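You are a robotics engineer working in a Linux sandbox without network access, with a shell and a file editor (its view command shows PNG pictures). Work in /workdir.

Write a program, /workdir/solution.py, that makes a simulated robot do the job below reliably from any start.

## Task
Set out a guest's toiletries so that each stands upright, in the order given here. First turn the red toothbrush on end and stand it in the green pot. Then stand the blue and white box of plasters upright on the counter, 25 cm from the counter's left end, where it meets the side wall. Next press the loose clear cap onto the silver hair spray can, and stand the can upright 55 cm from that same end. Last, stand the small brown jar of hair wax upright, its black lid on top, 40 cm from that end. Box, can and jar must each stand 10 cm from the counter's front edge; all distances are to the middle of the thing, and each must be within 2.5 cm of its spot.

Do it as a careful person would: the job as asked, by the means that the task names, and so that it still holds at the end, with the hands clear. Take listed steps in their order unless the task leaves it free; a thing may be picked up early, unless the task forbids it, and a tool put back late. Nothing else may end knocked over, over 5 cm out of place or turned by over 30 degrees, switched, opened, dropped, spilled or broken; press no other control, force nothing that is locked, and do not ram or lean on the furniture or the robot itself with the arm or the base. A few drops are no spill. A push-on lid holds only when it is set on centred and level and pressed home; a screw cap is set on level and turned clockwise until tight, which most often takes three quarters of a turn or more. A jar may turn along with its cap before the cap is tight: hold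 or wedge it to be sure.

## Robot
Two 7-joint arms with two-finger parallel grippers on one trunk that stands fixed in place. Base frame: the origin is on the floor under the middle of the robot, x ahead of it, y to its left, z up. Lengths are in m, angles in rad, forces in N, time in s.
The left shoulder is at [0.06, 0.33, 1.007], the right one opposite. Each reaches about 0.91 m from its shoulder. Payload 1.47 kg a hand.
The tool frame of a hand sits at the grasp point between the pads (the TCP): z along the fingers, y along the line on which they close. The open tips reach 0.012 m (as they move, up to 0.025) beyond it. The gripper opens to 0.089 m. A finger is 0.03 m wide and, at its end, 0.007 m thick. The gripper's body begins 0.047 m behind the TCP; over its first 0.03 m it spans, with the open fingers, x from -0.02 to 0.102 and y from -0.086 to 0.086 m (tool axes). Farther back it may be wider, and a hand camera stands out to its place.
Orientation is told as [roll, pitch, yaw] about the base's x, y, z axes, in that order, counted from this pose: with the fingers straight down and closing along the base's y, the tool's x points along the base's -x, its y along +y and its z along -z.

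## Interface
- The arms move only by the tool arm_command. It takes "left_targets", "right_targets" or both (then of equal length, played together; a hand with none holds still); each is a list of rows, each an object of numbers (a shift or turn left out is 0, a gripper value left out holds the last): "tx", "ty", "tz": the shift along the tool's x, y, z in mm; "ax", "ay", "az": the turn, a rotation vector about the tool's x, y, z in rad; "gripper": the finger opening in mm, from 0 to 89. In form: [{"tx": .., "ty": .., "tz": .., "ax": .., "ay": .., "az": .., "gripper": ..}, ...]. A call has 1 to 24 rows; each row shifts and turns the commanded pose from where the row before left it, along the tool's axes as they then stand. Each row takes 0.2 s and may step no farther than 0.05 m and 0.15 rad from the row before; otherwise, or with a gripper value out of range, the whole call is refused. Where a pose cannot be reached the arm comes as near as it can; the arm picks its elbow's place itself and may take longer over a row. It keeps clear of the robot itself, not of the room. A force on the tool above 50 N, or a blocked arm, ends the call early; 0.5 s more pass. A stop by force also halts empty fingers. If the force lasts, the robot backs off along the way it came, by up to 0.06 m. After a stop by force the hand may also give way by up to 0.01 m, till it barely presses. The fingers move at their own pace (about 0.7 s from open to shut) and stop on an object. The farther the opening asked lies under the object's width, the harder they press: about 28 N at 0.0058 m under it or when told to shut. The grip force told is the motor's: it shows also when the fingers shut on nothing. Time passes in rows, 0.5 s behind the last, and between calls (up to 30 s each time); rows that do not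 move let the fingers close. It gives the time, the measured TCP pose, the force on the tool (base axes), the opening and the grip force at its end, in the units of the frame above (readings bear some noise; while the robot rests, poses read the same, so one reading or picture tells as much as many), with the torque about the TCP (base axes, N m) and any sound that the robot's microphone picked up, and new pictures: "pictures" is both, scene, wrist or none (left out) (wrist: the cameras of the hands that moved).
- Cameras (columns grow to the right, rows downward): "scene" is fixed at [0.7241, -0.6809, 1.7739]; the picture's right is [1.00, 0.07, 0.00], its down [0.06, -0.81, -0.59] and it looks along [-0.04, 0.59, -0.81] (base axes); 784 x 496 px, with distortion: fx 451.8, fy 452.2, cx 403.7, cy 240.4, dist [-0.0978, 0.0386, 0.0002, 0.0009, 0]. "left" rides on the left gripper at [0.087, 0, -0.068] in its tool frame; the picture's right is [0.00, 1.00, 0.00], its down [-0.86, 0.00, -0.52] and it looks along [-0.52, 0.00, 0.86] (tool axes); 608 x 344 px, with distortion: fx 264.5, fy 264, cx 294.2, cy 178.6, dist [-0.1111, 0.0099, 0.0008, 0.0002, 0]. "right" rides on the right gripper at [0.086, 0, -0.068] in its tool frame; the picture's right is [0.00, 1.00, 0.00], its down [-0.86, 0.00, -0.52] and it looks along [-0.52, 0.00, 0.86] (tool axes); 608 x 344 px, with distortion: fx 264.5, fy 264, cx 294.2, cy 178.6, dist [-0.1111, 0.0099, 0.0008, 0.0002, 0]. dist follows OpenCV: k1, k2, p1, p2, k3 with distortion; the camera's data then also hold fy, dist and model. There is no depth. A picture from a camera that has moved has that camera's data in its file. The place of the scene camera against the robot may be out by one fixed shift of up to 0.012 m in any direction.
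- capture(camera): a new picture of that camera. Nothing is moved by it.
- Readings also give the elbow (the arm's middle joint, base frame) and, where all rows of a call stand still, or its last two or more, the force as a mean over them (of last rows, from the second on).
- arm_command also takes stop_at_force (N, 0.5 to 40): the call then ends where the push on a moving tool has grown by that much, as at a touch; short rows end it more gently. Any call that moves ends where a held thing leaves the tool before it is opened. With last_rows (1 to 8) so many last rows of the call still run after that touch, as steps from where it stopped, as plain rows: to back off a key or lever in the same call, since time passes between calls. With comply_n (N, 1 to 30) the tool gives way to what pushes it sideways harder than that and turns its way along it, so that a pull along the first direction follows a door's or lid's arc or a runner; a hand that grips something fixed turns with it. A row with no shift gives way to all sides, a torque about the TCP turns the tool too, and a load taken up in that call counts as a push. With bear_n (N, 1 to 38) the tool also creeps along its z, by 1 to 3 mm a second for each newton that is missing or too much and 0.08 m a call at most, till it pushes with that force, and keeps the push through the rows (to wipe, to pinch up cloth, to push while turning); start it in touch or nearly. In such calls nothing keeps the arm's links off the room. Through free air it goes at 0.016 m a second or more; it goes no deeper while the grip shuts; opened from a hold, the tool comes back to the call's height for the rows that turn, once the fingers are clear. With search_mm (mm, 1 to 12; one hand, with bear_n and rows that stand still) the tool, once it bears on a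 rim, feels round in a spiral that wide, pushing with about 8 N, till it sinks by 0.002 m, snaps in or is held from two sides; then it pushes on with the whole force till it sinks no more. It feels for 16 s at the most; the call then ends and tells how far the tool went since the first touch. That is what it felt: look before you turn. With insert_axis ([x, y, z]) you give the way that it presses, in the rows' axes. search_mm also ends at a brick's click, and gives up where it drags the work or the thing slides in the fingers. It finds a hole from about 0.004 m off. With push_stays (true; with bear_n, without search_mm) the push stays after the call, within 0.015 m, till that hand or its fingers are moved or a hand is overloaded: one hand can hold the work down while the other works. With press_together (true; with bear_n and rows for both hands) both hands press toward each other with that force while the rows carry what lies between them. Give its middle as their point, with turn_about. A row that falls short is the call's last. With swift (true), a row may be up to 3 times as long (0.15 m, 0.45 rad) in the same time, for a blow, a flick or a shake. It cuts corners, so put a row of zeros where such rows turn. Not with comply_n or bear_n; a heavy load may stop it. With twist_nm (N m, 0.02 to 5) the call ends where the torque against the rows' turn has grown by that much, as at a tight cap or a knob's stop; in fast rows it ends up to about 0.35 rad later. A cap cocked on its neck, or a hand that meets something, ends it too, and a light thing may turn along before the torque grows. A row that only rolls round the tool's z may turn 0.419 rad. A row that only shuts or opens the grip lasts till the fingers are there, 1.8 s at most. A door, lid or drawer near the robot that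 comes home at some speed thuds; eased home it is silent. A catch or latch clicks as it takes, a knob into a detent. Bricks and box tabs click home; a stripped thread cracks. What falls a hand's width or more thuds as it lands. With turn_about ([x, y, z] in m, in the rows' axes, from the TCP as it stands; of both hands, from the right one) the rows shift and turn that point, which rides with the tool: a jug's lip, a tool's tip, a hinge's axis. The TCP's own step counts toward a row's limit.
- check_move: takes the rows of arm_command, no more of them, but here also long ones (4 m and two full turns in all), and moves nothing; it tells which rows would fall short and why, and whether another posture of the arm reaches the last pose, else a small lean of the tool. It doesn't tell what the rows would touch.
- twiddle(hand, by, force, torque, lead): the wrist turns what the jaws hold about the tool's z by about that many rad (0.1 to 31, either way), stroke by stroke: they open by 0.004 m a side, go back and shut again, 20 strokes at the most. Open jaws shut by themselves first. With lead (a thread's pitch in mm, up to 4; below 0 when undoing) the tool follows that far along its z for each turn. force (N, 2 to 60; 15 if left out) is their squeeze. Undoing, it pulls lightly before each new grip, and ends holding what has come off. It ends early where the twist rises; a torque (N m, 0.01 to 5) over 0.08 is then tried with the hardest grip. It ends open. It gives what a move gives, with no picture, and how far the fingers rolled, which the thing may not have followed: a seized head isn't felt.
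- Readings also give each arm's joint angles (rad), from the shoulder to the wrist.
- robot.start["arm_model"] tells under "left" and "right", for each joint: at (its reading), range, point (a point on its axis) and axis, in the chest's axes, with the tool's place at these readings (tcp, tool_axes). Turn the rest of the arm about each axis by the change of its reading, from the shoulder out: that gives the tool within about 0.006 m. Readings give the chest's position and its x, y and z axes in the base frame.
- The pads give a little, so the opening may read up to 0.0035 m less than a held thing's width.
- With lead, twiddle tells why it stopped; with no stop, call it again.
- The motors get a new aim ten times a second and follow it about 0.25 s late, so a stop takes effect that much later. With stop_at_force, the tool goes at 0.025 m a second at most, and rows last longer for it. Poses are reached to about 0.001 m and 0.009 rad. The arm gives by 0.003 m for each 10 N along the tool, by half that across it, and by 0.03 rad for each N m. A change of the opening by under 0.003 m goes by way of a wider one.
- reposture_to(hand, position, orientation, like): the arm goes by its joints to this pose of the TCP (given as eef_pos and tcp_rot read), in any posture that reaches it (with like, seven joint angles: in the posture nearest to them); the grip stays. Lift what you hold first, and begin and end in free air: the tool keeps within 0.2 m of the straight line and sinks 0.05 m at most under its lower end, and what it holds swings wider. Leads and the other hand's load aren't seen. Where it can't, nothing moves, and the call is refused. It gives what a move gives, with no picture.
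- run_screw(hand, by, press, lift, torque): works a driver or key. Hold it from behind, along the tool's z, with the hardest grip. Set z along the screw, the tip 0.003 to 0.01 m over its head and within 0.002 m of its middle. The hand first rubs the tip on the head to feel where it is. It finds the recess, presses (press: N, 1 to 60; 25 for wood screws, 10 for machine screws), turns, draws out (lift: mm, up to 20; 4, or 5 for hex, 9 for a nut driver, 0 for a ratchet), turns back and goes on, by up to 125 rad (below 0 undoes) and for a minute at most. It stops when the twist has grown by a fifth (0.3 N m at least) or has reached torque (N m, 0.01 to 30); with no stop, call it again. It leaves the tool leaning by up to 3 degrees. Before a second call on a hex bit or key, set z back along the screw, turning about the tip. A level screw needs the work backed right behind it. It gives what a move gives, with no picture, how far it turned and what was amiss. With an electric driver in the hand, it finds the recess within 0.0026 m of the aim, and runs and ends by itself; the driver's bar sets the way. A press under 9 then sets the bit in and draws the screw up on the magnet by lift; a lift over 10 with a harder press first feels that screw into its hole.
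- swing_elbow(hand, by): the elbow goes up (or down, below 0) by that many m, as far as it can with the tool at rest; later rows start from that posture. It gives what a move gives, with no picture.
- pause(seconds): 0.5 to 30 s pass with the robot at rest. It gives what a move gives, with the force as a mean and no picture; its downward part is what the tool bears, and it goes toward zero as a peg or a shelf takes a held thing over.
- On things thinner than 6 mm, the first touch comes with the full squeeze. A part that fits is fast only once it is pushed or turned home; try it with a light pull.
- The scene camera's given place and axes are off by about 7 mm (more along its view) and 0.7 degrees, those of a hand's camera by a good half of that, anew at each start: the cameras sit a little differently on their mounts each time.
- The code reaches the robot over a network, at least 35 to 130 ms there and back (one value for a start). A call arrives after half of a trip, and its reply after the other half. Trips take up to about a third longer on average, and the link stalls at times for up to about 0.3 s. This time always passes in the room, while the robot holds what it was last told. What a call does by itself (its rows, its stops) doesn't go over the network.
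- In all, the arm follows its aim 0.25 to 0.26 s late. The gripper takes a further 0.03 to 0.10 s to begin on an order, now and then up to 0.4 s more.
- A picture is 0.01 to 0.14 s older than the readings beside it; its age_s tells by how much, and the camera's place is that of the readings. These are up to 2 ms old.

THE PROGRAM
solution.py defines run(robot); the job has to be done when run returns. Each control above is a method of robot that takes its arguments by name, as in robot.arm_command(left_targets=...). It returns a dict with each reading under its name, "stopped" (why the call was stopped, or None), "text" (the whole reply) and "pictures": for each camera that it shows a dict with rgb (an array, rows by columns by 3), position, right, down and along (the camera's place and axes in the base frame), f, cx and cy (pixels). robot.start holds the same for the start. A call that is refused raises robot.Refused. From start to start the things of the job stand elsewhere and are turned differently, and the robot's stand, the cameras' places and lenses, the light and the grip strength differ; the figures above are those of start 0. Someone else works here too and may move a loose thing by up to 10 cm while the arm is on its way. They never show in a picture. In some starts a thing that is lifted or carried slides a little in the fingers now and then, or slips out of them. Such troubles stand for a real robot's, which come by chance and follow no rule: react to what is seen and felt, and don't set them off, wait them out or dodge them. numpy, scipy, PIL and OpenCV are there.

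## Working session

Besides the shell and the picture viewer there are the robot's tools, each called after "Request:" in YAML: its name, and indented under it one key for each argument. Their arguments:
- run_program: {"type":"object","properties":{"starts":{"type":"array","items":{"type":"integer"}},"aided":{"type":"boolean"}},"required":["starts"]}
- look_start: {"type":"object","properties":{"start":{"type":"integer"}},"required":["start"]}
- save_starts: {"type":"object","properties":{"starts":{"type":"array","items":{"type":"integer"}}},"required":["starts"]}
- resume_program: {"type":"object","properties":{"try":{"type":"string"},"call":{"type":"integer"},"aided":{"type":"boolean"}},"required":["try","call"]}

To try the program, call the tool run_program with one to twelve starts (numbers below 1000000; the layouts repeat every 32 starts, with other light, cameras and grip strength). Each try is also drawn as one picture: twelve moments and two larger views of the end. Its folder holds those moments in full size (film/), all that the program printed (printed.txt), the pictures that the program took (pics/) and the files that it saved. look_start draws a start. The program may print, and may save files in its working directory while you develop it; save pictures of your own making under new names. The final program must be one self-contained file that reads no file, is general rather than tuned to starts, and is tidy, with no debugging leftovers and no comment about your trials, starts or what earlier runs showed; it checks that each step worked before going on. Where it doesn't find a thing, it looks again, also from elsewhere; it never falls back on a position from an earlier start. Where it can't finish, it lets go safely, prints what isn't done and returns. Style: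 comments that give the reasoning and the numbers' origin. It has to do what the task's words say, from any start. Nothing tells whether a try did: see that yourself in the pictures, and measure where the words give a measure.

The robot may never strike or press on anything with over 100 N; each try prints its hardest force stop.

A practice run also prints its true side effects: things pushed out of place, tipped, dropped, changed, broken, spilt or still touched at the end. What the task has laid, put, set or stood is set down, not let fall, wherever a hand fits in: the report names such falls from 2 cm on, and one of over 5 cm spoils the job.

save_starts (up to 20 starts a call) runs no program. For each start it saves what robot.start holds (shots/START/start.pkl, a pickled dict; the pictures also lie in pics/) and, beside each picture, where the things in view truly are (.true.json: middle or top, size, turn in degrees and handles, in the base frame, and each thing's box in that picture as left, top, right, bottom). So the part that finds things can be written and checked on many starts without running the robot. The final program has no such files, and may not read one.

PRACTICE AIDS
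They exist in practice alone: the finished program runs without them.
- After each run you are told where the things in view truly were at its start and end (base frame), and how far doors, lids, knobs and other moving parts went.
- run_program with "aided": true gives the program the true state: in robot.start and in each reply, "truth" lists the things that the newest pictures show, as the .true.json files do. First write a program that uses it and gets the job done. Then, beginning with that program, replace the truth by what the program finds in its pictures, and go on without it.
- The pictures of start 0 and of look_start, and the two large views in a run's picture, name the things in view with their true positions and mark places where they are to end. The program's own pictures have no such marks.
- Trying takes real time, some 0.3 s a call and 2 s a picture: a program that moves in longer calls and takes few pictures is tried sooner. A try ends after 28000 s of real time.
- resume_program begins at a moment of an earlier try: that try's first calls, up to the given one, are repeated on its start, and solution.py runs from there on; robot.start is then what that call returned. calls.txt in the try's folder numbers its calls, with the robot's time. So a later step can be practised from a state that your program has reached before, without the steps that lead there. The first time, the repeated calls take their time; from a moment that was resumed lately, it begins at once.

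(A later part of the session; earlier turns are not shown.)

View /workdir/runs/054_start3034/film.png

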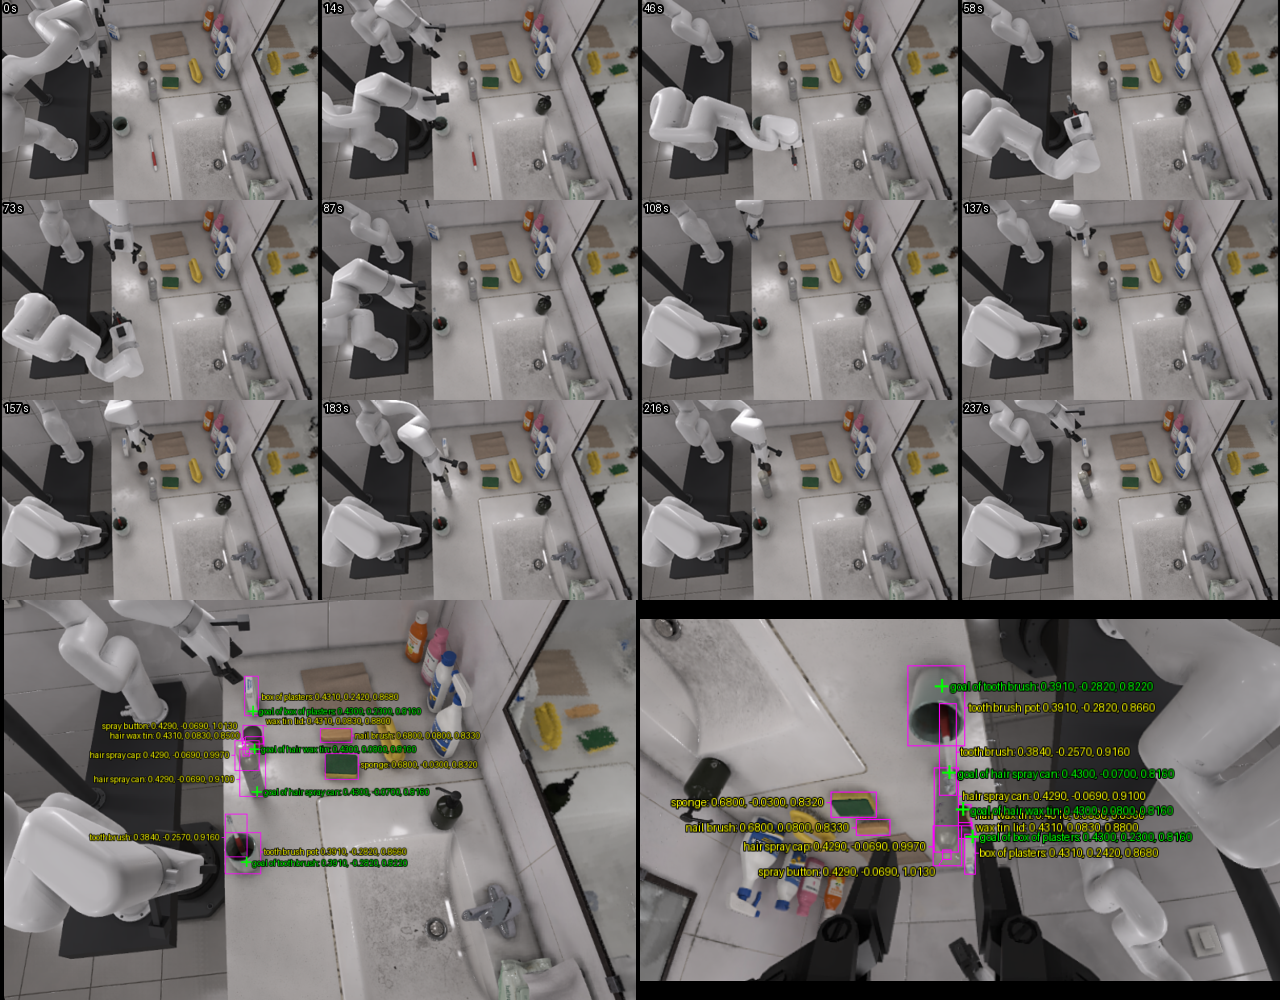

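```bash
cd /workdir; sed -n 1,520p solution.py
```

```text
"""Set out a guest's toiletries: toothbrush, box of plasters, hair spray, hair wax."""
from dataclasses import dataclass, replace
from itertools import product

import cv2
import numpy as np
from scipy.spatial.transform import Rotation

# ---------------------------------------------------------------------------
# The job and the things (metres, radians, newtons; base frame)
# ---------------------------------------------------------------------------

# The spots, from the task.
FROM_EDGE = 0.10
FROM_WALL = {"box": 0.25, "capped can": 0.55, "jar": 0.40}

COUNTER_Z = 0.816                   # height of the counter top
UP = np.array([0.0, 0.0, 1.0])
LYING = (-np.pi / 2, np.pi / 2)     # turns that lay a standing thing down

# Half sizes along each thing's own axes; its z points up when it stands as it should.
HALF = {
    "brush": (0.007, 0.007, 0.095),
    "handle": (0.007, 0.007, 0.095),    # the brush again, as it is known while its head is in the hand
    "pot": (0.039, 0.039, 0.050),
    "box": (0.036, 0.013, 0.0525),
    "can": (0.023, 0.023, 0.1025),      # with the spray button
    "capped can": (0.026, 0.026, 0.1055),
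    "cap": (0.026, 0.026, 0.030),
    "jar": (0.028, 0.028, 0.036),       # with the lid
}
POT_FLOOR = 0.006     # thickness of the pot's bottom
CAP_SEAT = 0.151      # height of the cap's rim over the can's foot once it is home


def unit(v):
    return v / np.maximum(np.linalg.norm(v, axis=-1, keepdims=True), 1e-12)


def wrap(angle):
    return (angle + np.pi) % (2 * np.pi) - np.pi


def turn(axis, angle):
    """Rotation matrices about the x (0), y (1) or z (2) axis, for any shape of angle."""
    angle = np.asarray(angle, float)
    i, j = (axis + 1) % 3, (axis + 2) % 3
    out = np.zeros(angle.shape + (3, 3))
    out[..., axis, axis] = 1
    out[..., i, i] = out[..., j, j] = np.cos(angle)
    out[..., j, i] = np.sin(angle)
    out[..., i, j] = -np.sin(angle)
    return out


def apply(rot, v):
    return (rot @ np.asarray(v, float)[..., None])[..., 0]


def transposed(rot):
    return np.swapaxes(rot, -1, -2)


# A hand's pose is [x, y, z, heading, tilt, roll]. With the fingers straight down, the
# heading is the side on which the camera rides. A tilt swings the fingers toward the
# heading and leaves the closing line level; a roll leans the hand along that line.
X, Y, Z, HEADING, TILT, ROLL = range(6)


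def tool_axes(pose):
    pose = np.asarray(pose, float)
    return (turn(2, pose[..., HEADING]) @ turn(0, pose[..., ROLL]) @ turn(1, -pose[..., TILT])
            @ np.diag([1.0, -1.0, -1.0]))


def pose_from(position, axes, heading_near):
    """The inverse of tool_axes; of the equal headings, the one nearest to heading_near."""
    heading, roll, pitch = Rotation.from_matrix(axes @ np.diag([1.0, -1.0, -1.0])).as_euler("ZXY")
    return np.r_[position, heading_near + wrap(heading - heading_near), -pitch, roll]


def lattice(*ranges):
    return np.stack(np.meshgrid(*ranges, indexing="ij"), -1).reshape(-1, len(ranges))


def raised(pose, by):
    return pose + np.multiply.outer(by, [0, 0, 1, 0, 0, 0])


@dataclass
class Thing:
    """A thing's middle and axes: in the base frame or, while it is held, in the tool's."""
    name: str
    centre: np.ndarray
    axes: np.ndarray

    @property
    def half(self):
        return np.array(HALF[self.name])

    @property
    def up(self):
        return self.axes[:, 2]

    @property
    def upright(self):
        return self.up[2] > 0.95

    def moved(self, position, axes):
        return replace(self, centre=position + axes @ self.centre, axes=axes @ self.axes)

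    def seen_from(self, position, axes):
        return replace(self, centre=axes.T @ (self.centre - position), axes=axes.T @ self.axes)

    def depth(self):
        """How far the lowest point lies under the middle."""
        down = np.abs(self.axes[2])
        if self.name == "box":
            return down @ self.half
        return np.hypot(down[0], down[1]) * self.half[0] + down[2] * self.half[2]

    def distance(self, points):
        """Signed distance of points (3, ...) from the thing, taken as a block or a cylinder."""
        local = np.tensordot(self.axes.T.astype(points.dtype), points, 1)
        x, y, z = (np.abs(row - shift) for row, shift in zip(local, (self.centre @ self.axes).tolist()))
        a, b, c = HALF[self.name]
        if self.name == "box":
            return block_distance(block_distance(x - a, y - b), z - c)
        return block_distance(np.sqrt(x * x + y * y) - a, z - c)

    def balls(self):
        """Balls (x, y, z, radius) that fill the thing, for the clearance while it is carried."""
        a, radius, c = self.half
        along = np.linspace(-1, 1, int(c / 0.015) + 2) * (c - radius)
        across = np.linspace(-1, 1, 4) * (a - radius) if self.name == "box" else [0.0]
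        balls = [(x, 0, z, radius) for x in across for z in along]
        if self.name == "box":
            balls += [(x * a, y * radius, z * c, 0) for x, y, z in product((-1, 1), repeat=3)]
        else:
            balls += [(radius * np.cos(k), radius * np.sin(k), z, 0)
                      for k in np.arange(6) * np.pi / 3 for z in (-c, c)]
        balls = np.array(balls)
        return np.c_[self.centre + balls[:, :3] @ self.axes.T, balls[:, 3]]


def block_distance(a, b):
    """Signed distance from a corner, given how far points lie outside its two faces."""
    return np.where((a > 0) & (b > 0), np.sqrt(a * a + b * b), np.maximum(a, b))


def standing(name, xy, yaw=0.0):
    return Thing(name, np.r_[xy[0], xy[1], COUNTER_Z + HALF[name][2]], turn(2, yaw))


def resting(name, axes):
    """A thing that rests on the counter with these axes, as yet at no place in particular."""
    thing = Thing(name, np.zeros(3), axes)
    return replace(thing, centre=(COUNTER_Z + thing.depth()) * UP)


def settled(thing):
    """A thing that is let go on the counter comes to rest on its lowest side."""
    k = np.argmax(np.abs(thing.axes[2]))
    righting, _ = Rotation.align_vectors([UP], [thing.axes[:, k] * np.sign(thing.axes[2, k])])
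    return resting(thing.name, righting.as_matrix() @ thing.axes).moved(thing.centre * [1, 1, 0], np.eye(3))


@dataclass
class Counter:
    """The front left corner of the counter top and the way its depth runs."""
    corner: np.ndarray
    yaw: float

    def place(self, from_edge, from_wall):
        return self.corner + apply(turn(2, self.yaw)[:2, :2], np.stack([from_edge, -from_wall], -1))

    def measure(self, points):
        """Distances of points (2 or 3, ...) from the front edge and from the side wall."""
        x, y = points[0] - float(self.corner[0]), points[1] - float(self.corner[1])
        cos, sin = float(np.cos(self.yaw)), float(np.sin(self.yaw))
        return cos * x + sin * y, sin * x - cos * y

    def top_distance(self, points):
        """Distance from the top; the margin of 0.03 in front takes in the cupboard handles."""
        from_edge, _ = self.measure(points)
        return block_distance(-0.03 - from_edge, points[2] - COUNTER_Z)

    def room_distance(self, points):
        """Distance from the side wall and from the rows of other things at the back."""
        from_edge, from_wall = self.measure(points)
        height = points[2] - COUNTER_Z
        nearest = from_wall
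        # Their front (from the edge), their two ends (from the wall) and their height: nail brush
        # and sponge; scrubbing brush; bottles, soap and tap; the back wall.
        for front, left, right, top in ((0.315, 0.36, 0.58, 0.04), (0.46, 0, 0.58, 0.10),
                                        (0.52, 0, 2.0, 0.32), (0.62, 0, 2.0, 2.0)):
            beside = np.maximum(front - from_edge, np.abs(from_wall - (left + right) / 2) - (right - left) / 2)
            nearest = np.minimum(nearest, block_distance(beside, height - top))
        return nearest


# ---------------------------------------------------------------------------
# The arms: a model to plan with, and the means to move
# ---------------------------------------------------------------------------

OPEN = 0.089
FINGER_HALF_WIDTH = 0.015
FINGER_BALLS = 16       # the first so many balls of hand_balls are the fingers


def tip_reach(gap):
    """How far the tips reach beyond the TCP; they move on an arc as the fingers shut."""
    return np.interp(gap, [0.0, 0.04, 0.065, OPEN], [0.0245, 0.024, 0.020, 0.012])


def lowest_tip(tilt, gap):
    """How far the lowest corner of the fingers lies under the TCP."""
    return tip_reach(gap) * np.cos(tilt) + FINGER_HALF_WIDTH * np.abs(np.sin(tilt))


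def hand_balls(gap):
    """Balls (x, y, z, radius) in the tool frame that cover the hand, measured on the gripper."""
    tip, inner = tip_reach(gap), gap / 2
    knuckle_y, knuckle_z = 0.054 + 0.36 * gap, -0.056 - (0.024 - tip)
    balls = [(x, s * (inner + r), tip - back, r) for s in (-1, 1) for x in (-0.009, 0.009)
             for back, r in ((0.004, 0.005), (0.017, 0.0075), (0.030, 0.0075), (0.043, 0.0075))]
    for s in (-1, 1):
        balls += [(0, s * (knuckle_y - 0.009), knuckle_z, 0.011),
                  (0, s * (knuckle_y + inner) / 2, (knuckle_z + tip - 0.045) / 2, 0.011),
                  (-0.010, s * 0.040, -0.060, 0.014), (0.018, s * 0.040, -0.060, 0.014),
                  (0.004, s * 0.024, -0.076, 0.029), (0, s * 0.018, -0.108, 0.035),
                  (0, s * 0.016, -0.136, 0.038)]
    balls += [(0, 0, z, 0.044) for z in (-0.17, -0.21, -0.25)]
    balls += [(0.093, 0, -0.080, 0.022), (0.060, 0, -0.108, 0.012)]   # the camera and its strut
    balls += [(-0.038, 0, -0.100, 0.027)]                             # the block opposite it
    return np.array(balls)


class Arm:
    """Kinematics from robot.start["arm_model"], for many postures at once."""

    # The links as balls: between which joints, how far along, how far aside along the elbow's axis
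    # and outward along the wrist's, radius. The elbow's housing reaches 0.11 to the side, and the
    # forearm bows out by 0.09 to carry the wrist; the rest is a margin.
    LINKS = np.array([(3, 3, 0.0, 0.05, 0, 0.087), (3, 3, 0.0, -0.05, 0, 0.087),
                      (3, 5, 0.3, 0, 0, 0.075), (3, 5, 0.55, 0, 0, 0.065), (3, 5, 0.78, 0, 0.03, 0.075),
                      (5, 5, 0.0, 0, 0.045, 0.062), (5, 5, 0.0, 0, 0, 0.070),
                      (5, 6, 0.4, 0, 0, 0.055), (6, 7, -0.65, 0, 0, 0.062)])

    def __init__(self, model, chest_position, chest_axes):
        chest = np.array(chest_axes).T
        self.zero = np.array(model["at"])
        self.limits = np.array(model["range"])
        self.points = np.array(model["point"] + [model["tcp"]]) @ chest.T + chest_position
        self.axes = unit(np.array(model["axis"]) @ chest.T)
        self.tool = chest @ np.array(model["tool_axes"]).T
        self.skew = np.array([np.cross(np.eye(3), axis) for axis in self.axes])

    def forward(self, joints):
        """Joint points followed by the TCP, joint axes, and the tool's axes."""
        rot = np.broadcast_to(np.eye(3), (len(joints), 3, 3))
        points, axes = [np.broadcast_to(self.points[0], (len(joints), 3))], []
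        for i, skew in enumerate(self.skew):
            angle = (joints[:, i] - self.zero[i])[:, None, None]
            axes.append(rot @ self.axes[i])
            rot = rot @ (np.eye(3) + np.sin(angle) * skew + (1 - np.cos(angle)) * (skew @ skew))
            points.append(points[-1] + rot @ (self.points[i + 1] - self.points[i]))
        return np.stack(points, 1), np.stack(axes, 1), rot @ self.tool

    def link_balls(self, points):
        shoulder, upper, elbow, wrist, flange, tcp = (points[..., k, :] for k in (0, 2, 3, 5, 6, 7))
        elbow_axis = unit(np.cross(upper - shoulder, elbow - upper))
        wrist_axis = unit(np.cross(flange - wrist, tcp - flange)) * np.sign(self.points[0, Y])
        centres = [points[..., int(a), :] * (1 - along) + points[..., int(b), :] * along
                   + aside * elbow_axis + outward * wrist_axis for a, b, along, aside, outward, _ in self.LINKS]
        return np.stack(centres, -2), self.LINKS[:, 5]

    def follow(self, joints, paths):
        """Postures along paths of poses. The robot takes the least joint motion at each step,
        and so does this. Returns postures, joint points and the miss at each step."""
        joints = np.broadcast_to(joints, (len(paths), 7))
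        postures, all_points, misses = [], [], []
        points, axes, rot = self.forward(joints)
        for poses in np.swapaxes(paths, 0, 1):
            wanted = tool_axes(poses)
            for last in (False, False, True):
                off = wanted @ transposed(rot)
                error = np.c_[poses[:, :3] - points[:, 7],
                              (off - transposed(off))[:, [2, 0, 1], [1, 2, 0]] / 2]
                if last:
                    break
                jac = np.concatenate([np.cross(axes, points[:, 7:] - points[:, :7]), axes], 2)
                gram = transposed(jac) @ jac + 1e-5 * np.eye(6)
                joints = joints + np.clip((jac @ np.linalg.solve(gram, error[..., None]))[..., 0], -0.5, 0.5)
                points, axes, rot = self.forward(joints)
            postures.append(joints)
            all_points.append(points)
            misses.append(np.linalg.norm(error * [1, 1, 1, 0.2, 0.2, 0.2], axis=1))
        return np.stack(postures, 1), np.stack(all_points, 1), np.stack(misses, 1)


def subdivide(routes, step, angle):
    """Poses along routes (..., waypoints, 6), in steps no longer than step and angle."""
    pieces = [routes[..., :1, :]]
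    for k in range(routes.shape[-2] - 1):
        begin, leg = routes[..., k:k + 1, :], routes[..., k + 1:k + 2, :] - routes[..., k:k + 1, :]
        # The three angles' axes are at right angles or nearly so.
        count = max(np.linalg.norm(leg[..., :3], axis=-1).max() / step,
                    np.linalg.norm(leg[..., 3:], axis=-1).max() / angle)
        count = int(np.ceil(count - 1e-6))
        pieces.append(begin + leg * (np.arange(1, count + 1) / max(count, 1))[:, None])
    return np.concatenate(pieces, -2)


class Hand:
    """One arm of the robot, moved through poses."""

    def __init__(self, robot, side, readings):
        self.robot, self.side, self.readings = robot, side, readings
        self.arm = Arm(robot.start["arm_model"][side], readings["chest position"], readings["chest axes"])
        self.shoulder = self.arm.points[0]
        self.pose = pose_from(*self.measured(), np.pi)   # the commanded pose, which rows build on
        self.held = None        # the thing between the fingers, in the tool frame
        self.width = 0.0        # the opening at which the fingers took hold of it
        self.mount = None       # the camera's place, once it is calibrated

    def read(self, what):
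        return np.array(self.readings[f"{self.side}_{what}"])

    def measured(self):
        """Position and axes of the tool as read."""
        axes = Rotation.from_euler("xyz", self.read("tcp_rot")).as_matrix() @ np.diag([-1.0, 1.0, -1.0])
        return self.read("eef_pos"), axes

    @property
    def joints(self):
        return self.read("joint angles")

    @property
    def gap(self):
        return float(self.read("finger_gap"))

    def balls(self):
        """Centres and radii of balls that cover the arm and the hand as they stand."""
        position, axes = self.measured()
        links, radii = self.arm.link_balls(self.arm.forward(self.joints[None])[0][0])
        hand = hand_balls(self.gap)
        return np.vstack([links, position + hand[:, :3] @ axes.T]), np.r_[radii, hand[:, 3]]

    def take(self, reply):
        self.readings.update(reply)
        return reply

    def command(self, rows, **options):
        return self.take(self.robot.arm_command(**{f"{self.side}_targets": rows}, **options))

    def move(self, route, step=0.04, angle=0.13, **options):
        """Go through the route's poses. Returns why the robot stopped early, or None."""
        route = np.vstack([self.pose, route])
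        path = subdivide(route, step, angle)
        if len(path) == 1:
            return None
        # The arm comes to rest the nearer to its aim the shorter the last rows are.
        if np.linalg.norm(path[-1, :3] - path[-2, :3]) > 0.004:
            path = np.vstack([path[:-1], path[-2] + np.outer([0.6, 0.87, 0.97, 1], path[-1] - path[-2])])
        for first in range(0, len(path) - 1, 24):
            stopped = self.play(path[first:first + 25], **options)
            position, axes = self.measured()
            line = subdivide(path[first:first + 25], 0.0002, 0.005)
            nearest = line[np.argmin(np.linalg.norm(line[:, :3] - position, axis=1)
                                     + 0.02 * np.linalg.norm(tool_axes(line) - axes, axis=(1, 2)))]
            reached = pose_from(position, axes, nearest[HEADING])
            if stopped:
                # After a touch that was asked for, the robot's commanded pose lies on the rows'
                # line, as far along as the tool got. After any other stop it is the measured one.
                self.pose = nearest if "as much as was asked" in stopped else reached
                if "left the tool" in stopped:
                    self.grip(0)    # the opening then tells whether anything is still held
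                return stopped.split(";")[0]
            # Under a push of 16 N the arm may give by 15 mm; more means that the pose is out of reach.
            if np.linalg.norm((reached - self.pose) * [1, 1, 1, 0.2, 0.2, 0.2]) > 0.025:
                self.play(subdivide(np.array([self.pose, reached]), 0.04, 0.13)[:25])
                return "the arm fell short"
        if not options:
            # Rows are relative, and over long ways their errors add up to several millimetres.
            self.pose = np.r_[position, self.pose[HEADING:]]
        return None

    def play(self, path, **options):
        """One call's worth of poses, the first of them the commanded pose as it stands."""
        axes = tool_axes(path)
        shifts = apply(transposed(axes[:-1]), np.diff(path[:, :3], axis=0)) * 1000
        turns = Rotation.from_matrix(transposed(axes[:-1]) @ axes[1:]).as_rotvec()
        rows = [dict(zip(("tx", "ty", "tz", "ax", "ay", "az"), row)) for row in np.c_[shifts, turns].tolist()]
        self.pose = path[-1]
        return self.command(rows, **options)["stopped"]

    def usual_posture(self):
        """Joints 1 and 3 drift apart as the arm works, and its elbow then swings out, on the left
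        toward the wall. The wrist may get bent the other way, in which it reaches less."""
        joints = self.joints
        joints[[0, 2]] = (joints[0] + joints[2]) / 2 + np.array([-0.15, 0.15])
        if joints[5] < 0:
            joints[4:] = wrap(joints[4] + np.pi), -joints[5], wrap(joints[6] + np.pi)
        return joints

    @property
    def twisted(self):
        return np.abs(self.usual_posture() - self.joints).max() > 0.3

    def straighten(self):
        """Come back to the same pose in the usual posture."""
        try:
            self.take(self.robot.reposture_to(hand=self.side, position=self.read("eef_pos").tolist(),
                                              orientation=self.read("tcp_rot").tolist(),
                                              like=self.usual_posture().tolist()))
        except self.robot.Refused:
            return
        self.pose = pose_from(*self.measured(), self.pose[HEADING])

    def feel(self, pose, force, step=0.004):
        """Go slowly toward a pose until the tool meets something. True if it did."""
        stopped = self.move([pose], step, stop_at_force=force)
        return stopped is not None and "force" in stopped

    def grip(self, gap):
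        self.command([{"gripper": float(np.clip(gap, 0, OPEN)) * 1000}])

    def load(self):
        """The weight that the hand bears, as the mean over a second."""
        return -self.take(self.robot.pause(seconds=1.0))[f"{self.side}_mean force"][Z]


# ---------------------------------------------------------------------------
# Planning: many candidate routes are costed at once and the cheapest is taken
# ---------------------------------------------------------------------------

LEAST_CLEARANCE = 0.004     # twice what the calibrated cameras err by
EASY_CLEARANCE = 0.035      # more room than this earns nothing
LIFT = 0.015                # a thing rides this high over the counter, so a slip does little harm
HOVER = 0.03                # the tips wait this high over a thing for the last look
OVER_ALL = COUNTER_Z + 0.26  # with the TCP this high, the tips clear the capped can
HEADINGS = np.radians(np.arange(-180, 180, 15))


def carried_points(poses, balls):
    """Centres (3, ball, ...) of balls given in the tool frame, at any shape of poses."""
    axes = np.moveaxis(tool_axes(poses), (-1, -2), (0, 1)).astype(np.float32)
    points = np.swapaxes(np.tensordot(balls[:, :3].astype(np.float32), axes, 1), 0, 1)
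    return points + np.moveaxis(poses[..., :3], -1, 0)[:, None].astype(np.float32)


def least(distances, radii):
    """The least clearance of any ball, from the distances (ball, ...) of their centres."""
    return (distances - radii.astype(np.float32).reshape((-1,) + (1,) * (distances.ndim - 1))).min(0)


class Scene:
    """What a hand has to keep clear of. Its fingers may come close to the things in near.
    A plan for later is made with a reserve, so that it still works when its time comes."""

    def __init__(self, counter, things, other, near=(), reserve=False):
        self.counter, self.things, self.near = counter, list(things), near
        self.margin = 0.003 * reserve
        # The robot swings its elbow about once a joint nears its end, so 0.12 rad are kept in hand.
        self.joint_margin = 0.12 + 0.12 * reserve
        position, axes = other.measured()
        links, radii = other.arm.link_balls(other.arm.forward(other.joints[None])[0][0])
        self.other = (np.vstack([links, position - 0.06 * axes[:, 2], position - 0.17 * axes[:, 2]]),
                      np.r_[radii, 0.12, 0.08])

    def hand_clearance(self, poses, gap):
        balls = hand_balls(gap)
        points = carried_points(poses, balls)
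        room = self.counter.room_distance(points)
        # The fingers' height over the counter is set by the grasp itself.
        body = points[:, FINGER_BALLS:]
        close = self.counter.top_distance(body)
        for thing in self.things:
            if thing.name in self.near:
                close = np.minimum(close, thing.distance(body) + 0.01)
            else:
                room = np.minimum(room, thing.distance(points))
        return np.minimum(least(room, balls[:, 3]), least(close, balls[FINGER_BALLS:, 3])) - self.margin

    def load_clearance(self, poses, held):
        """The held thing's distance from other things, and its height over the counter."""
        balls = held.balls()
        points = carried_points(poses, balls)
        room = self.counter.room_distance(points)
        for thing in self.things:
            room = np.minimum(room, thing.distance(points))
        return least(room, balls[:, 3]) - self.margin, least(points[2], balls[:, 3]) - COUNTER_Z

    def arm_clearances(self, arm, joint_points):
        """Those of the elbow, of the other links, and of the whole from the other arm. They are
        kept apart so that being tight in one respect is no excuse for the others."""
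        centres, radii = arm.link_balls(joint_points)
        points = np.moveaxis(centres, (-1, -2), (0, 1))
        room = np.minimum(self.counter.room_distance(points), self.counter.top_distance(points))
        for thing in self.things:
            room = np.minimum(room, thing.distance(points))
        # Toward the other arm, the hand counts as two more balls.
        points = np.concatenate([points, np.moveaxis(joint_points[..., 6:, :], (-1, -2), (0, 1))], 1)
        apart = np.inf
        for centre, radius in zip(*self.other):
            apart = np.minimum(apart, np.sqrt(sum((row - c) ** 2 for row, c in zip(points, centre))) - radius)
        return np.array([least(room[:2], radii[:2]), least(room[2:], radii[2:]),
                         least(apart, np.r_[radii, 0.08, 0.08])]) - 3 * self.margin


def tightness(clearance, begins_tight=True):
    """Cost of the clearances along paths. A path that begins too tight may not lose room again."""
    so_far = np.maximum.accumulate(clearance, axis=-1)
    needed = np.minimum(LEAST_CLEARANCE, so_far - 0.002) if begins_tight else LEAST_CLEARANCE
    lack = np.clip(1 - clearance / EASY_CLEARANCE, 0, None) ** 2
    return np.where((clearance < needed).any(-1), np.inf, 3 * lack.max(-1) + 3 * lack.mean(-1))


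def shape_cost(scene, routes, gap, held=None):
```

```bash
cd /workdir; sed -n 520,1000p solution.py
```

```text
def shape_cost(scene, routes, gap, held=None):
    """Cost of routes for the hand and its load alone: room, length and, if laden, height."""
    paths = subdivide(routes, 0.025, 0.25)
    legs = np.diff(routes, axis=1)
    cost = np.linalg.norm(legs[..., :3], axis=-1).sum(1) + 0.1 * np.abs(legs[..., 3:]).sum((1, 2))
    cost += tightness(scene.hand_clearance(paths, gap))
    tips = paths[:, 1:, Z] - lowest_tip(paths[:, 1:, TILT], gap)
    cost[tips.min(1) < COUNTER_Z - 0.001] = np.inf
    if held is not None:
        room, height = scene.load_clearance(paths, held)
        from_edge, _ = scene.counter.measure(carried_points(paths, held.centre[None])[:, 0])
        too_low = height < np.minimum(0.006, np.minimum(height[:, :1], height[:, -1:]) - 0.002)
        # Should it slip out, it is to fall from low down and to topple onto the counter, not off it.
        cost += tightness(room) + 6 * height.mean(1) + 30 * np.clip(0.03 + held.half[2] - from_edge, 0, None).mean(1)
        cost[too_low.any(1)] = np.inf
    return cost


def arm_cost(scene, arm, joints, routes):
    """Cost of routes for the arm: reach, joint limits and room. Also the postures at their ends."""
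    postures, points, misses = arm.follow(joints, subdivide(routes, 0.04, 0.2))
    spare = np.minimum(postures - arm.limits[:, 0], arm.limits[:, 1] - postures)
    # The elbow is stretched out at 0.4, and close to that it gains hardly any reach.
    spare[..., 3] = np.minimum(spare[..., 3], 0.7 * (postures[..., 3] - 0.43))
    # With the upper arm upright and joint 3 at a right angle, the elbow jumps to the side.
    spare[..., 1] = np.minimum(spare[..., 1], np.hypot(postures[..., 1], np.cos(postures[..., 2])) - 0.35)
    spare = spare.min(-1)
    jumps = np.abs(np.diff(postures, axis=1, prepend=postures[:, :1])).max((1, 2))
    cramped = np.clip(0.5 - spare, 0, None)
    cost = tightness(scene.arm_clearances(arm, points)).sum(0) + 2 * cramped[:, -1] + 2 * cramped.max(1) + jumps
    needed = np.minimum(scene.joint_margin, spare[:, :1] - 0.02)
    bad = (misses.max(1) > 0.004) | (jumps > 0.6) | (spare < needed).any(1)
    return np.where(bad, np.inf, cost), postures[:, -1]


def rank_routes(scene, hand, joints, routes, cost, gap, held=None, tails=None):
    """Feasible routes as (cost, index, end posture), cheapest first. The arm must also
    manage the tails, which are further waypoints where the load meets its support."""
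    order = np.argsort(cost)
    order = order[np.isfinite(cost[order])]
    ranked = []
    for first in range(0, len(order), 200):
        batch = order[first:first + 200]
        total = cost[batch] + shape_cost(scene, routes[batch], gap, held)
        batch, total = batch[np.isfinite(total)], total[np.isfinite(total)]
        if len(batch):
            whole = routes[batch] if tails is None else np.concatenate([routes[batch], tails[batch]], 1)
            extra, ends = arm_cost(scene, hand.arm, joints, whole)
            ranked += [entry for entry in zip(total + extra, batch, ends) if np.isfinite(entry[0])]
        # Costs only add up, so candidates that are dear from the outset cannot win any more.
        if ranked and (first >= 600 or cost[order[first:first + 201][-1]] > min(r[0] for r in ranked) - 1.0):
            break
    return sorted(ranked, key=lambda entry: entry[0])


def unwound(hand, joints, pose, goals):
    """The goals with their headings turned by whole turns to keep joint 7 within its range."""
    def bearing(p):
        return np.arctan2(p[..., Y] - hand.shoulder[1], p[..., X] - hand.shoulder[0])
    # Joint 7 reads about the heading counted from the arm's bearing; the arms are mirror images.
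    now = joints[6] * (1 if hand.side == "left" else -1)
    now += wrap(pose[HEADING] - bearing(pose) - now)
    goals = goals.copy()
    goals[:, HEADING] = (pose[HEADING] + wrap(goals[:, HEADING] - bearing(goals)) - now
                         + bearing(goals) - bearing(pose))
    return goals


def arches(pose, goals, heights):
    """Routes from a pose to each goal that rise to a height, cross over and sink.
    Returns them with the index of each one's goal."""
    routes, index = [], []
    for height in heights:
        rise, cross = np.tile(pose, (len(goals), 1)), goals.copy()
        rise[:, Z] = np.maximum(pose[Z], height)
        cross[:, Z] = np.maximum(goals[:, Z], height)
        routes.append(np.stack([np.tile(pose, (len(goals), 1)), rise, cross, goals], 1))
        index.append(np.arange(len(goals)))
    return np.concatenate(routes), np.concatenate(index)


def detours(pose, goals, count=800):
    """Routes by way of two scattered poses, for an arm that cannot rise straight from where it is."""
    scatter = np.random.default_rng(0)
    index = scatter.integers(len(goals), size=count)
    first, second = scatter.uniform(-1, 1, (2, count, 6)) * [0.09, 0.09, 0.06, 0.5, 0.5, 0]
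    first = raised(pose + first * scatter.uniform(0.3, 1, (count, 1)), 0.04)
    second += first + scatter.uniform(0.2, 0.8, (count, 1)) * (goals[index] - first)
    cross = goals[index]
    second[:, Z], cross[:, Z] = np.maximum([second[:, Z], cross[:, Z]], OVER_ALL)
    return np.stack([np.tile(pose, (count, 1)), first, second, cross, goals[index]], 1), index


def plan_travel(scene, hand, goals, cost, gap, tails=None):
    """Ways for an empty hand to any of the goals: (cost, goal's index, route, end posture).
    It goes over everything if it can, since things may be moved while it is on its way."""
    wound = unwound(hand, hand.joints, hand.pose, goals)
    for routes, index in (arches(hand.pose, wound, [OVER_ALL, OVER_ALL + 0.06]),
                          arches(hand.pose, wound, [COUNTER_Z, COUNTER_Z + 0.16]),
                          detours(hand.pose, wound)):
        ends = None if tails is None else (tails + (wound - goals)[:, None])[index]
        ranked = rank_routes(scene, hand, hand.joints, routes, cost[index], gap, tails=ends)
        if ranked:
            return [(total, index[i], routes[i], end) for total, i, end in ranked]
    return []


def withdrawn(poses, held):
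    """Where the open hand goes from a thing that it has set down: straight up, or back along
    the fingers if the thing stands far above them."""
    axes = tool_axes(poses)
    tall = apply(axes, held.centre)[..., Z] + held.half[2] * np.abs(apply(axes, held.up)[..., Z]) > 0.04
    away = np.where(tall[..., None], -0.07 * axes[..., 2], 0.06 * UP)
    return poses + np.concatenate([away, 0 * away], -1)


def plan_carry(scene, hand, joints, pose, held, gap, ends, cost, rise, near=()):
    """The best way to carry a held thing to rise above any of the end poses, or None.
    Returns (cost, route, end pose). On the way down the fingers may come close to near."""
    ends = unwound(hand, joints, pose, ends)
    descent = subdivide(np.stack([raised(ends, rise), ends, withdrawn(ends, held)], 1), 0.02, 1)
    scene.near, kept = near, scene.near
    cost = cost + tightness(scene.hand_clearance(descent, min(gap + 0.025, OPEN)), begins_tight=False)
    scene.near = kept
    cost += tightness(scene.load_clearance(raised(ends, rise)[:, None], held)[0], begins_tight=False)
    best = np.argsort(cost)[:24]
    best = best[np.isfinite(cost[best])]
    if not len(best):
        return None
    ends, cost = ends[best], cost[best]
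    goals = raised(ends, rise)
    lifted = raised(pose, max(0.0, LIFT - scene.load_clearance(pose, held)[1]))
    routes, index = [], []
    way = goals[:, :2] - pose[:2]
    sideways = unit(way) @ [[0, 1], [-1, 0]]
    # The middle waypoint lies part of the way along, perhaps to one side; the thing gets
    # there at the height of the lift or higher, and with none or all of its turning done.
    for along, aside, extra in product((0.0, 0.5), (0, -0.06, 0.06, -0.13, 0.13), (0, 0.04, 0.08, 0.13, 0.23)):
        for climb_first, turned in ((True, 0.5), (False, 0.0), (False, 1.0)):
            if climb_first and not extra or along == 0 and aside == 0 and not climb_first and not turned:
                continue
            first = np.tile(raised(lifted, extra * climb_first), (len(goals), 1))
            middle = lifted + turned * (goals - lifted)
            middle[:, :2] = pose[:2] + along * way + aside * sideways
            middle[:, Z] = lifted[Z] + extra
            last = goals.copy()
            last[:, Z] = np.maximum(goals[:, Z], middle[:, Z])
            routes.append(np.stack([np.tile(pose, (len(goals), 1)), first, middle, last, goals], 1))
            index.append(np.c_[np.arange(len(goals)), np.full(len(goals), 6 * abs(aside) + 6 * extra)])
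    routes, (index, detour) = np.concatenate(routes), np.concatenate(index).T
    index = index.astype(int)
    tails = np.stack([ends, withdrawn(ends, held)], 1)[index]
    ranked = rank_routes(scene, hand, joints, routes, cost[index] + detour, gap, held, tails)
    if not ranked:
        return None
    total, i, _ = ranked[0]
    return total, routes[i], ends[index[i]]


def holding_poses(held, places, floor=COUNTER_Z, lean=0.0):
    """Poses, for each place and heading, that hold a thing with its lowest point at the floor's
    height and its middle over the place: upright, or after a further tilt by lean."""
    # At tilt t the vertical is (sin t, 0, -cos t) in the tool frame.
    poses = np.zeros((len(HEADINGS), 6))
    poses[:, HEADING] = HEADINGS
    poses[:, TILT] = wrap(np.arctan2(held.up[0], -held.up[2]) + lean)
    axes = tool_axes(poses)
    poses[:, :3] = (floor + held.moved(0, axes[0]).depth()) * UP - axes @ held.centre
    return (poses + np.pad(np.atleast_2d(places), ((0, 0), (0, 4)))[:, None]).reshape(-1, 6)


@dataclass
class Grasp:
    pose: np.ndarray
    width: float      # of the thing between the pads
    held: Thing       # the thing in the tool frame once the fingers are shut
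    cost: float

    @property
    def opening(self):
        """15 mm of play on each side, but less for the thin brush: the hand is slimmer then."""
        return min(self.width + min(0.03, 1.7 * self.width), OPEN)


def grasps_of(thing, into):
    """Ways to take hold of a thing, standing or lying, to bring it into another or onto the counter."""
    found = []

    def add(point, heading, tilt, width, cost, roll=0.0, gripped=thing):
        pose = np.r_[point, heading, tilt, roll]
        # The tips stay 2 mm off the counter.
        pose[Z] = max(pose[Z], COUNTER_Z + 0.002 + lowest_tip(tilt, width))
        found.append(Grasp(pose, width, gripped.seen_from(pose[:3], tool_axes(pose)), cost))

    top = thing.centre + thing.depth() * UP
    if abs(thing.up[2]) < 0.7:
        # Lying: the fingers lean toward its foot, so they still point down once it stands.
        # To keep off a neighbour, the hand can shift along the thing or roll round it.
        along = np.arctan2(thing.up[1], thing.up[0])
        width = 2 * thing.half[0 if abs(thing.axes[2, 0]) < 0.7 else 1]
        offset = {"box": 0.02, "can": 0.0, "capped can": 0.0}.get(thing.name, 0.005)
        leans, shifts, rolls = np.arange(0, 51, 10), (0, -0.01, 0.01), (0,) if thing.name == "box" else (0, -0.15, 0.15)
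        if thing.name == "brush" and into:
            # By the neck, which stays above the pot's rim. It lies so low that the tips have to be level.
            width, offset, leans, shifts, rolls = 0.009, 0.034, (0,), (0, 0.004, -0.008), (0,)
        elif thing.name == "brush":
            # To be laid elsewhere, the thick handle will do.
            offset, leans, shifts = -0.04, np.arange(-40, 41, 10), (0, -0.018, 0.018, -0.036, 0.036)
        for lean, shift, roll in product(np.radians(leans), shifts, rolls):
            point, cost = thing.centre + (offset + shift) * thing.up, 60 * abs(shift) + 6 * abs(roll)
            for heading, tilt in ((along, -lean), (along + np.pi, lean)):
                back = -tool_axes([0, 0, 0, heading, tilt, roll])[:, 2]
                if thing.name == "brush":
                    # Only the tips get hold of it, and the more firmly the flatter they meet the counter.
                    add(point + 0.017 * back, heading, tilt, width, cost + 6 * abs(lean) + 20 * abs(roll), roll)
                else:
                    add(point + 0.005 * back, heading, tilt, width, cost + 2 * (lean - 0.6) ** 2, roll)
    elif thing.name == "box":
        # Across its thickness. Beside the wall the hand can shift along the box, lean along it,
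        # or roll, which tips the box over its lower edge a little as the fingers shut.
        level = thing.axes[:, 0] * [1, 1, 0]
        for flip, tilt, shift, roll in product((0, np.pi), np.radians(np.arange(-40, 41, 10)),
                                               (0, -0.011, 0.011, -0.022, 0.022), np.radians([0, -5, 5, -9, 9])):
            heading = np.arctan2(level[1], level[0]) + flip
            lean = turn(2, heading) @ turn(0, roll) @ turn(2, -heading)
            hinge = np.r_[thing.centre[:2], COUNTER_Z] - np.sign(roll) * thing.half[1] * turn(2, heading)[:, 1]
            tipped = thing.moved(hinge - lean @ hinge, lean)
            point = hinge + lean @ (top - 0.010 * UP + shift * unit(level) - hinge)
            add(point, heading, tilt, 2 * thing.half[1],
                1.2 * abs(tilt) + 30 * abs(shift) + 8 * abs(roll), roll, tipped)
    else:
        # Round things from any side; the bare can only by its body, well under the button.
        under_top = {"can": 0.085, "jar": 0.012}.get(thing.name, 0.014)
        tilts = [60, 75, 90] if thing.name == "can" else [0, 12, 24, 36, 48]
        for heading, tilt in product(HEADINGS, np.radians(tilts)):
            add(top - under_top * UP, heading, tilt, 2 * thing.half[0], 1.5 * tilt)
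    return found


# ---------------------------------------------------------------------------
# Pictures: edges and colours, and each camera's true place on its hand
# ---------------------------------------------------------------------------

CANVAS = (760, 420)     # holds a hand camera's picture once its distortion is taken out
EDGE_FLOOR = 10.0       # an edge counts half where its slope, squared, is so many times the grain's


def blurred(image, sigma):
    return cv2.GaussianBlur(image, (0, 0), sigma)


def edge_field(level, tints):
    """Per pixel, the direction of the edge there as (cos, sin) of twice its normal's angle.
    The length is near 1 on the ridge of any edge well above the grain, faint or strong, so
    the clear cap counts as much as the black lid. Soft shadows are filtered out."""
    # Tints are grainier than the level of brightness and get more blur.
    sharp = np.dstack([blurred(level, 1.0) - blurred(level, 3.5), blurred(tints, 1.6) - blurred(tints, 6.0)])
    gx, gy = cv2.Sobel(sharp, -1, 1, 0), cv2.Sobel(sharp, -1, 0, 1)
    grain = np.median(np.hypot(gx[90:-130:3, 150:-150:3], gy[90:-130:3, 150:-150:3]), axis=(0, 1)) + 1e-4
    gx, gy = gx / grain, gy / grain
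    xx, yy, xy = (blurred(cv2.transform(product_, np.ones((1, 3))), 0.7) for product_ in (gx * gx, gy * gy, gx * gy))
    return np.dstack([xx - yy, 2 * xy]) / (cv2.dilate(xx + yy, np.ones((9, 9))) + EDGE_FLOOR)[..., None]


def sample(image, pixels):
    """Values of an image at pixels (..., 2), interpolated; zero outside."""
    flat = np.clip(pixels, -9, 9999).astype(np.float32).reshape(-1, 2)
    rows = np.zeros((len(flat) // 1024 + 1, 1024, 2), np.float32)     # remap takes only so many columns
    rows.reshape(-1, 2)[:len(flat)] = flat
    values = cv2.remap(image, rows, None, cv2.INTER_LINEAR)
    return values.reshape((-1,) + image.shape[2:])[:len(flat)].reshape(pixels.shape[:-1] + image.shape[2:])


def edge_support(field, begin, end):
    """How well the field's edges run along short pieces of line given in pixels (1 at best)."""
    dx, dy = np.moveaxis(end - begin, -1, 0)
    values = sample(field, (begin + end) / 2)
    return (values[..., 0] * (dy * dy - dx * dx) - values[..., 1] * 2 * dx * dy) / (dx * dx + dy * dy + 1e-9)


def climb(score, start, steps, rounds):
    """Maximise a score of many parameter sets at once, by a pattern search that halves its steps."""
    pattern = np.array(list(product((0, -1, 1), repeat=len(steps)))) * steps
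    best = np.array(start, float)
    for _ in range(rounds):
        for _ in range(6):
            choice = np.argmax(score(best + pattern))
            best = best + pattern[choice]
            if choice == 0:
                break
        pattern = pattern / 2
    return best


class View:
    """A hand camera's picture, undistorted, with the camera's place and the hand's."""

    def __init__(self, picture, tool, gap, mount=None):
        self.tool, self.gap, self.focal = tool, gap, float(picture["f"])
        self.position, self.axes = picture["position"], np.array([picture[k] for k in ("right", "down", "along")]).T
        if mount is not None:
            self.position, self.axes = self.remounted(mount)
        lens = np.array([[picture["f"], 0, picture["cx"]], [0, picture["fy"], picture["cy"]], [0, 0, 1]])
        ideal = np.array([[self.focal, 0, CANVAS[0] / 2], [0, self.focal, CANVAS[1] / 2], [0, 0, 1]])
        u, v = cv2.initUndistortRectifyMap(lens, np.array(picture["dist"]), None, ideal, CANVAS, cv2.CV_32FC1)
        height, width = picture["rgb"].shape[:2]
        inside = (u > 2) & (u < width - 3) & (v > 2) & (v < height - 3)
        rgb = cv2.remap(picture["rgb"].astype(np.float32), u, v, cv2.INTER_CUBIC, borderMode=cv2.BORDER_REFLECT)
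        # The counter is the largest pale surface in view: its colour is taken as grey of level 1.
        pixels = rgb[inside][::7]
        pale = pixels[pixels.sum(1) > np.percentile(pixels.sum(1), 45)]
        self.rgb = np.maximum(rgb, 0) / np.median(pale, axis=0)
        red, green, blue = np.moveaxis(self.rgb, -1, 0)
        self.level = (red + green + blue) / 3
        tints = np.dstack([red - green, (red + green) / 2 - blue])
        self.edges = edge_field(self.level, tints) * inside[..., None]
        level = blurred(self.level, 1.0)[..., None]
        self.colours = np.dstack([level, blurred(tints, 1.0) / (level + 0.05)])
        self.shown = inside.astype(np.float32)
        for side in (-1, 1):
            # Each finger hides a block, and its knuckle a wider one behind it.
            for thickness, front, back in ((0.010, 0.001, 0.045), (0.024, 0.042, 0.060)):
                corners = lattice((-0.016, 0.016), side * (gap / 2 + np.array([0, thickness])),
                                  tip_reach(gap) - np.array([front, back]))
                hull = cv2.convexHull(self.project(tool[0] + corners @ tool[1].T).astype(np.int32))
                cv2.fillConvexPoly(self.shown, hull, 0)
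        self.shown = cv2.erode(self.shown, np.ones((5, 5)))
        self.made = {}

    def hide(self, centres, radii):
        """Leave out what these balls cover."""
        depths = (centres - self.position) @ self.axes[:, 2]
        for pixel, radius, depth in zip(self.project(centres), radii, depths):
            if depth > 0.05:
                cv2.circle(self.shown, tuple(pixel.astype(int).tolist()), int(radius / depth * self.focal), 0, -1)

    def field(self, blur):
        if blur not in self.made:
            self.made[blur] = blurred(self.edges, blur)
        return self.made[blur]

    def colour(self, name):
        """Per pixel: whether it shows the colour, and whether it shows the room at all."""
        if name not in self.made:
            hits = np.any([cv2.inRange(self.colours, *span) for span in COLOURS[name]], axis=0).astype(np.float32)
            if name == "blue":
                hits = cv2.dilate(hits, np.ones((7, 7)))     # much of the blue is thin print
            self.made[name] = np.dstack([hits * self.shown, self.shown])
        return self.made[name]

    def remounted(self, mounts):
        """The camera's position and axes for mounts (..., 4): its place in the tool frame and
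        a turn about the line of sight to the TCP."""
        position, axes = self.tool
        spin = Rotation.from_rotvec(mounts[..., 3:] * unit(position - self.position)).as_matrix()
        return position + mounts[..., :3] @ axes.T, spin @ self.axes

    def pixels(self, local):
        """Pixels of points (..., 3) in the camera's frame; those behind it land outside the picture."""
        return local[..., :2] / np.maximum(local[..., 2:], 1e-4) * self.focal + np.float32(CANVAS) / 2

    def project(self, points):
        return self.pixels((points - self.position) @ self.axes)


def calibrated(view):
    """The camera's mount, from the outline of the open fingers against a pale ground.
    The given place is off by some 4 mm, which is too much for setting on the cap."""
    inner, pieces = view.gap / 2, []
    # The outline's straight edges in the tool frame, measured in the hand cameras' pictures:
    # the finger's back in two steps, its end, the pad's end and the pad's far edge.
    for begin, end in (((0.016, inner + 0.0070, 0.010), (0.016, inner + 0.0070, -0.005)),
                       ((0.016, inner + 0.0081, -0.010), (0.016, inner + 0.0081, -0.026)),
                       ((0.016, inner + 0.002, 0.0091), (0.016, inner + 0.006, 0.0091)),
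                       ((0.013, inner, 0.0097), (-0.010, inner, 0.0097)),
                       ((-0.0135, inner, 0.008), (-0.0135, inner, -0.015))):
        for side in (-1, 1):
            pieces.append(np.linspace(begin, end, 9) * [1, side, 1])
    points = view.tool[0] + np.concatenate(pieces) @ view.tool[1].T
    # Only edges with a black side count.
    field = view.edges * (cv2.erode(view.level, np.ones((7, 7))) < 0.3)[..., None]

    def score(mounts, field):
        positions, axes = view.remounted(mounts)
        pixels = view.pixels((points - positions[:, None]) @ axes).reshape(len(mounts), len(pieces), -1, 2)
        return edge_support(field, pixels[:, :, :-1], pixels[:, :, 1:]).mean((1, 2))

    given = (view.position - view.tool[0]) @ view.tool[1]
    mounts = lattice(*(x + np.arange(-0.0135, 0.014, 0.0015) for x in given), [0.0])
    mount = mounts[np.argmax(score(mounts, blurred(field, 2.0)))]
    field = blurred(field, 1.0)
    mount = climb(lambda mounts: score(mounts, field), mount, [0.001, 0.001, 0.001, 0.008], 5)
    return mount, score(mount[None], field)[0]


# ---------------------------------------------------------------------------
# Finding things: their outlines and colours are tried at many places in the pictures
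# ---------------------------------------------------------------------------

GRID = 0.009        # spacing of the places tried: about five pixels from a hand's height
SWING = 0.22        # spacing of the turns tried
# Scores of a fit. A thing in plain view gets 0.25 to 0.5; a false fit seldom gets over 0.2.
SURE, LIKELY, GONE = 0.27, 0.19, 0.10


def outline(name, profile, sides=20, clear=False):
    """The edges of a thing that is round (or, with 4 sides, the box), from its profile of
    (height over its foot, radius). Each row holds an edge piece's two ends, the normals of
    the two faces that meet there, and whether it shows when none, one or both face the camera."""
    angles = (np.arange(sides) + 0.5) * 2 * np.pi / sides
    section = np.c_[np.cos(angles), np.sin(angles)]
    if sides == 4:
        section = np.sign(section) * HALF[name][:2]
    rings = np.array([np.c_[section * radius, np.full(sides, z - HALF[name][2])] for z, radius in profile])
    ahead = np.roll(rings, -1, 1)
    normals = unit(np.cross(ahead[1:] - rings[:-1], rings[1:] - ahead[:-1]))
    middles = (rings[1:] + rings[:-1] + ahead[1:] + ahead[:-1]) / 4
    rows = []
    for i, k in product(range(len(profile) - 1), range(sides)):
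        joins = [(rings[i + 1, k], (i, k - 1))] + ([(ahead[i, k], (i - 1, k))] if i else [])
        for end, other in joins:
            bend = normals[i, k] @ normals[other]
            bulges = normals[i, k] @ (middles[other] - middles[i, k]) < -1e-9
            sharp = bend < 0.8
            shows = (sharp and clear, bulges, sharp)
            ends = np.linspace(rings[i, k], end, int(np.linalg.norm(end - rings[i, k]) / 0.013) + 2)
            if any(shows):
                rows += [(a, b, normals[i, k], normals[other], shows) for a, b in zip(ends[:-1], ends[1:])]
    return np.array(rows, np.float32)


# The profiles were measured in the hand cameras' pictures. The can's dome ends in a collar and the button.
OUTLINES = {
    "pot": outline("pot", [(0, 0), (0, 0.036), (0.0995, 0.039), (0.0995, 0.035), (0.09, 0.035)]),
    "box": outline("box", [(0, 0), (0, 0.97), (0.1045, 0.97), (0.1045, 0)], sides=4),
    "jar": outline("jar", [(0, 0), (0.001, 0.026), (0.056, 0.026), (0.056, 0.0278), (0.0715, 0.0278), (0.0715, 0)]),
    "cap": outline("cap", [(0, 0), (0, 0.0256), (0.0593, 0.025), (0.0593, 0)], clear=True),
    "can": outline("can", [(0, 0), (0, 0.023), (0.165, 0.023), (0.175, 0.020), (0.184, 0.0135), (0.189, 0.0135),
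                           (0.189, 0.0076), (0.2035, 0.0076), (0.2035, 0)]),
    "capped can": outline("capped can", [(0, 0), (0, 0.023), (0.151, 0.023), (0.151, 0.0256), (0.2103, 0.025),
                                         (0.2103, 0)]),
    # Of the brush only the head's half, as that tells which way round it lies.
    "brush": outline("brush", [(0.075, 0.0067), (0.115, 0.0036), (0.148, 0.003), (0.16, 0.006), (0.188, 0.006)],
                     sides=12),
    "handle": outline("handle", [(0.027, 0.0068), (0.055, 0.0076), (0.075, 0.0067), (0.093, 0.0052)], sides=12),
}

# Colours as ranges of level, redness and yellowness, with the counter as (1, 0, 0).
COLOURS = {
    "red": [((0.1, 0.40, 0.1), (1.2, 2.0, 1.0))],
    # The pot's inside is too dark to look green.
    "green": [((0.05, -0.25, -0.07), (1.2, -0.045, 0.08)), ((0.04, -0.25, 0.03), (0.28, 0.03, 0.2))],
    "blue": [((0.2, -0.8, -1.5), (1.4, 0.0, -0.13))],
    "black": [((0.05, -0.02, -0.03), (0.6, 0.12, 0.10))],
    "silver": [((0.35, -0.045, -0.05), (1.15, 0.025, 0.05))],
    "white": [((0.7, -0.05, -0.07), (3.0, 0.03, 0.09))],
    "bright": [((1.12, -0.05, -0.07), (3.0, 0.03, 0.09))],
    "grey": [((0.1, -0.05, -0.07), (1.05, 0.03, 0.09))],
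    "clear": [((0.4, -0.025, 0.025), (1.7, 0.035, 0.11))],
}


def patch(name, colour, share, heights, radius, face=0):
    """Points within a thing, or on its front (1) or back (-1) face, spread over some heights,
    of which a share should show in a colour."""
    along = np.interp(np.linspace(0, len(heights) - 1, 12), range(len(heights)), heights) - HALF[name][2]
    around = np.arange(12) * 2.4       # the golden angle spreads them evenly
    points = np.c_[np.cos(around), np.sin(around), along] * [radius, min(radius, 0.6 * HALF[name][1]), 1]
    if face:
        points[:, 1] = face * HALF[name][1]
    return colour, share, points.astype(np.float32)


# The box has a blue field at the foot of its front, a bar code at the foot of its back and
# blue print on its top.
PATCHES = {
    "pot": [patch("pot", "green", 0.7, (0.01, 0.09), 0.028)],
    "box": [patch("box", "blue", 0.2, (0.005, 0.03, 0.104, 0.104), 0.022),
            patch("box", "white", 0.2, (0.02, 0.1), 0.03)],
    "box, face up": [patch("box", "blue", 0.9, (0.008, 0.04), 0.025, face=1),
                     patch("box", "white", 0.6, (0.08, 0.1), 0.025, face=1)],
```

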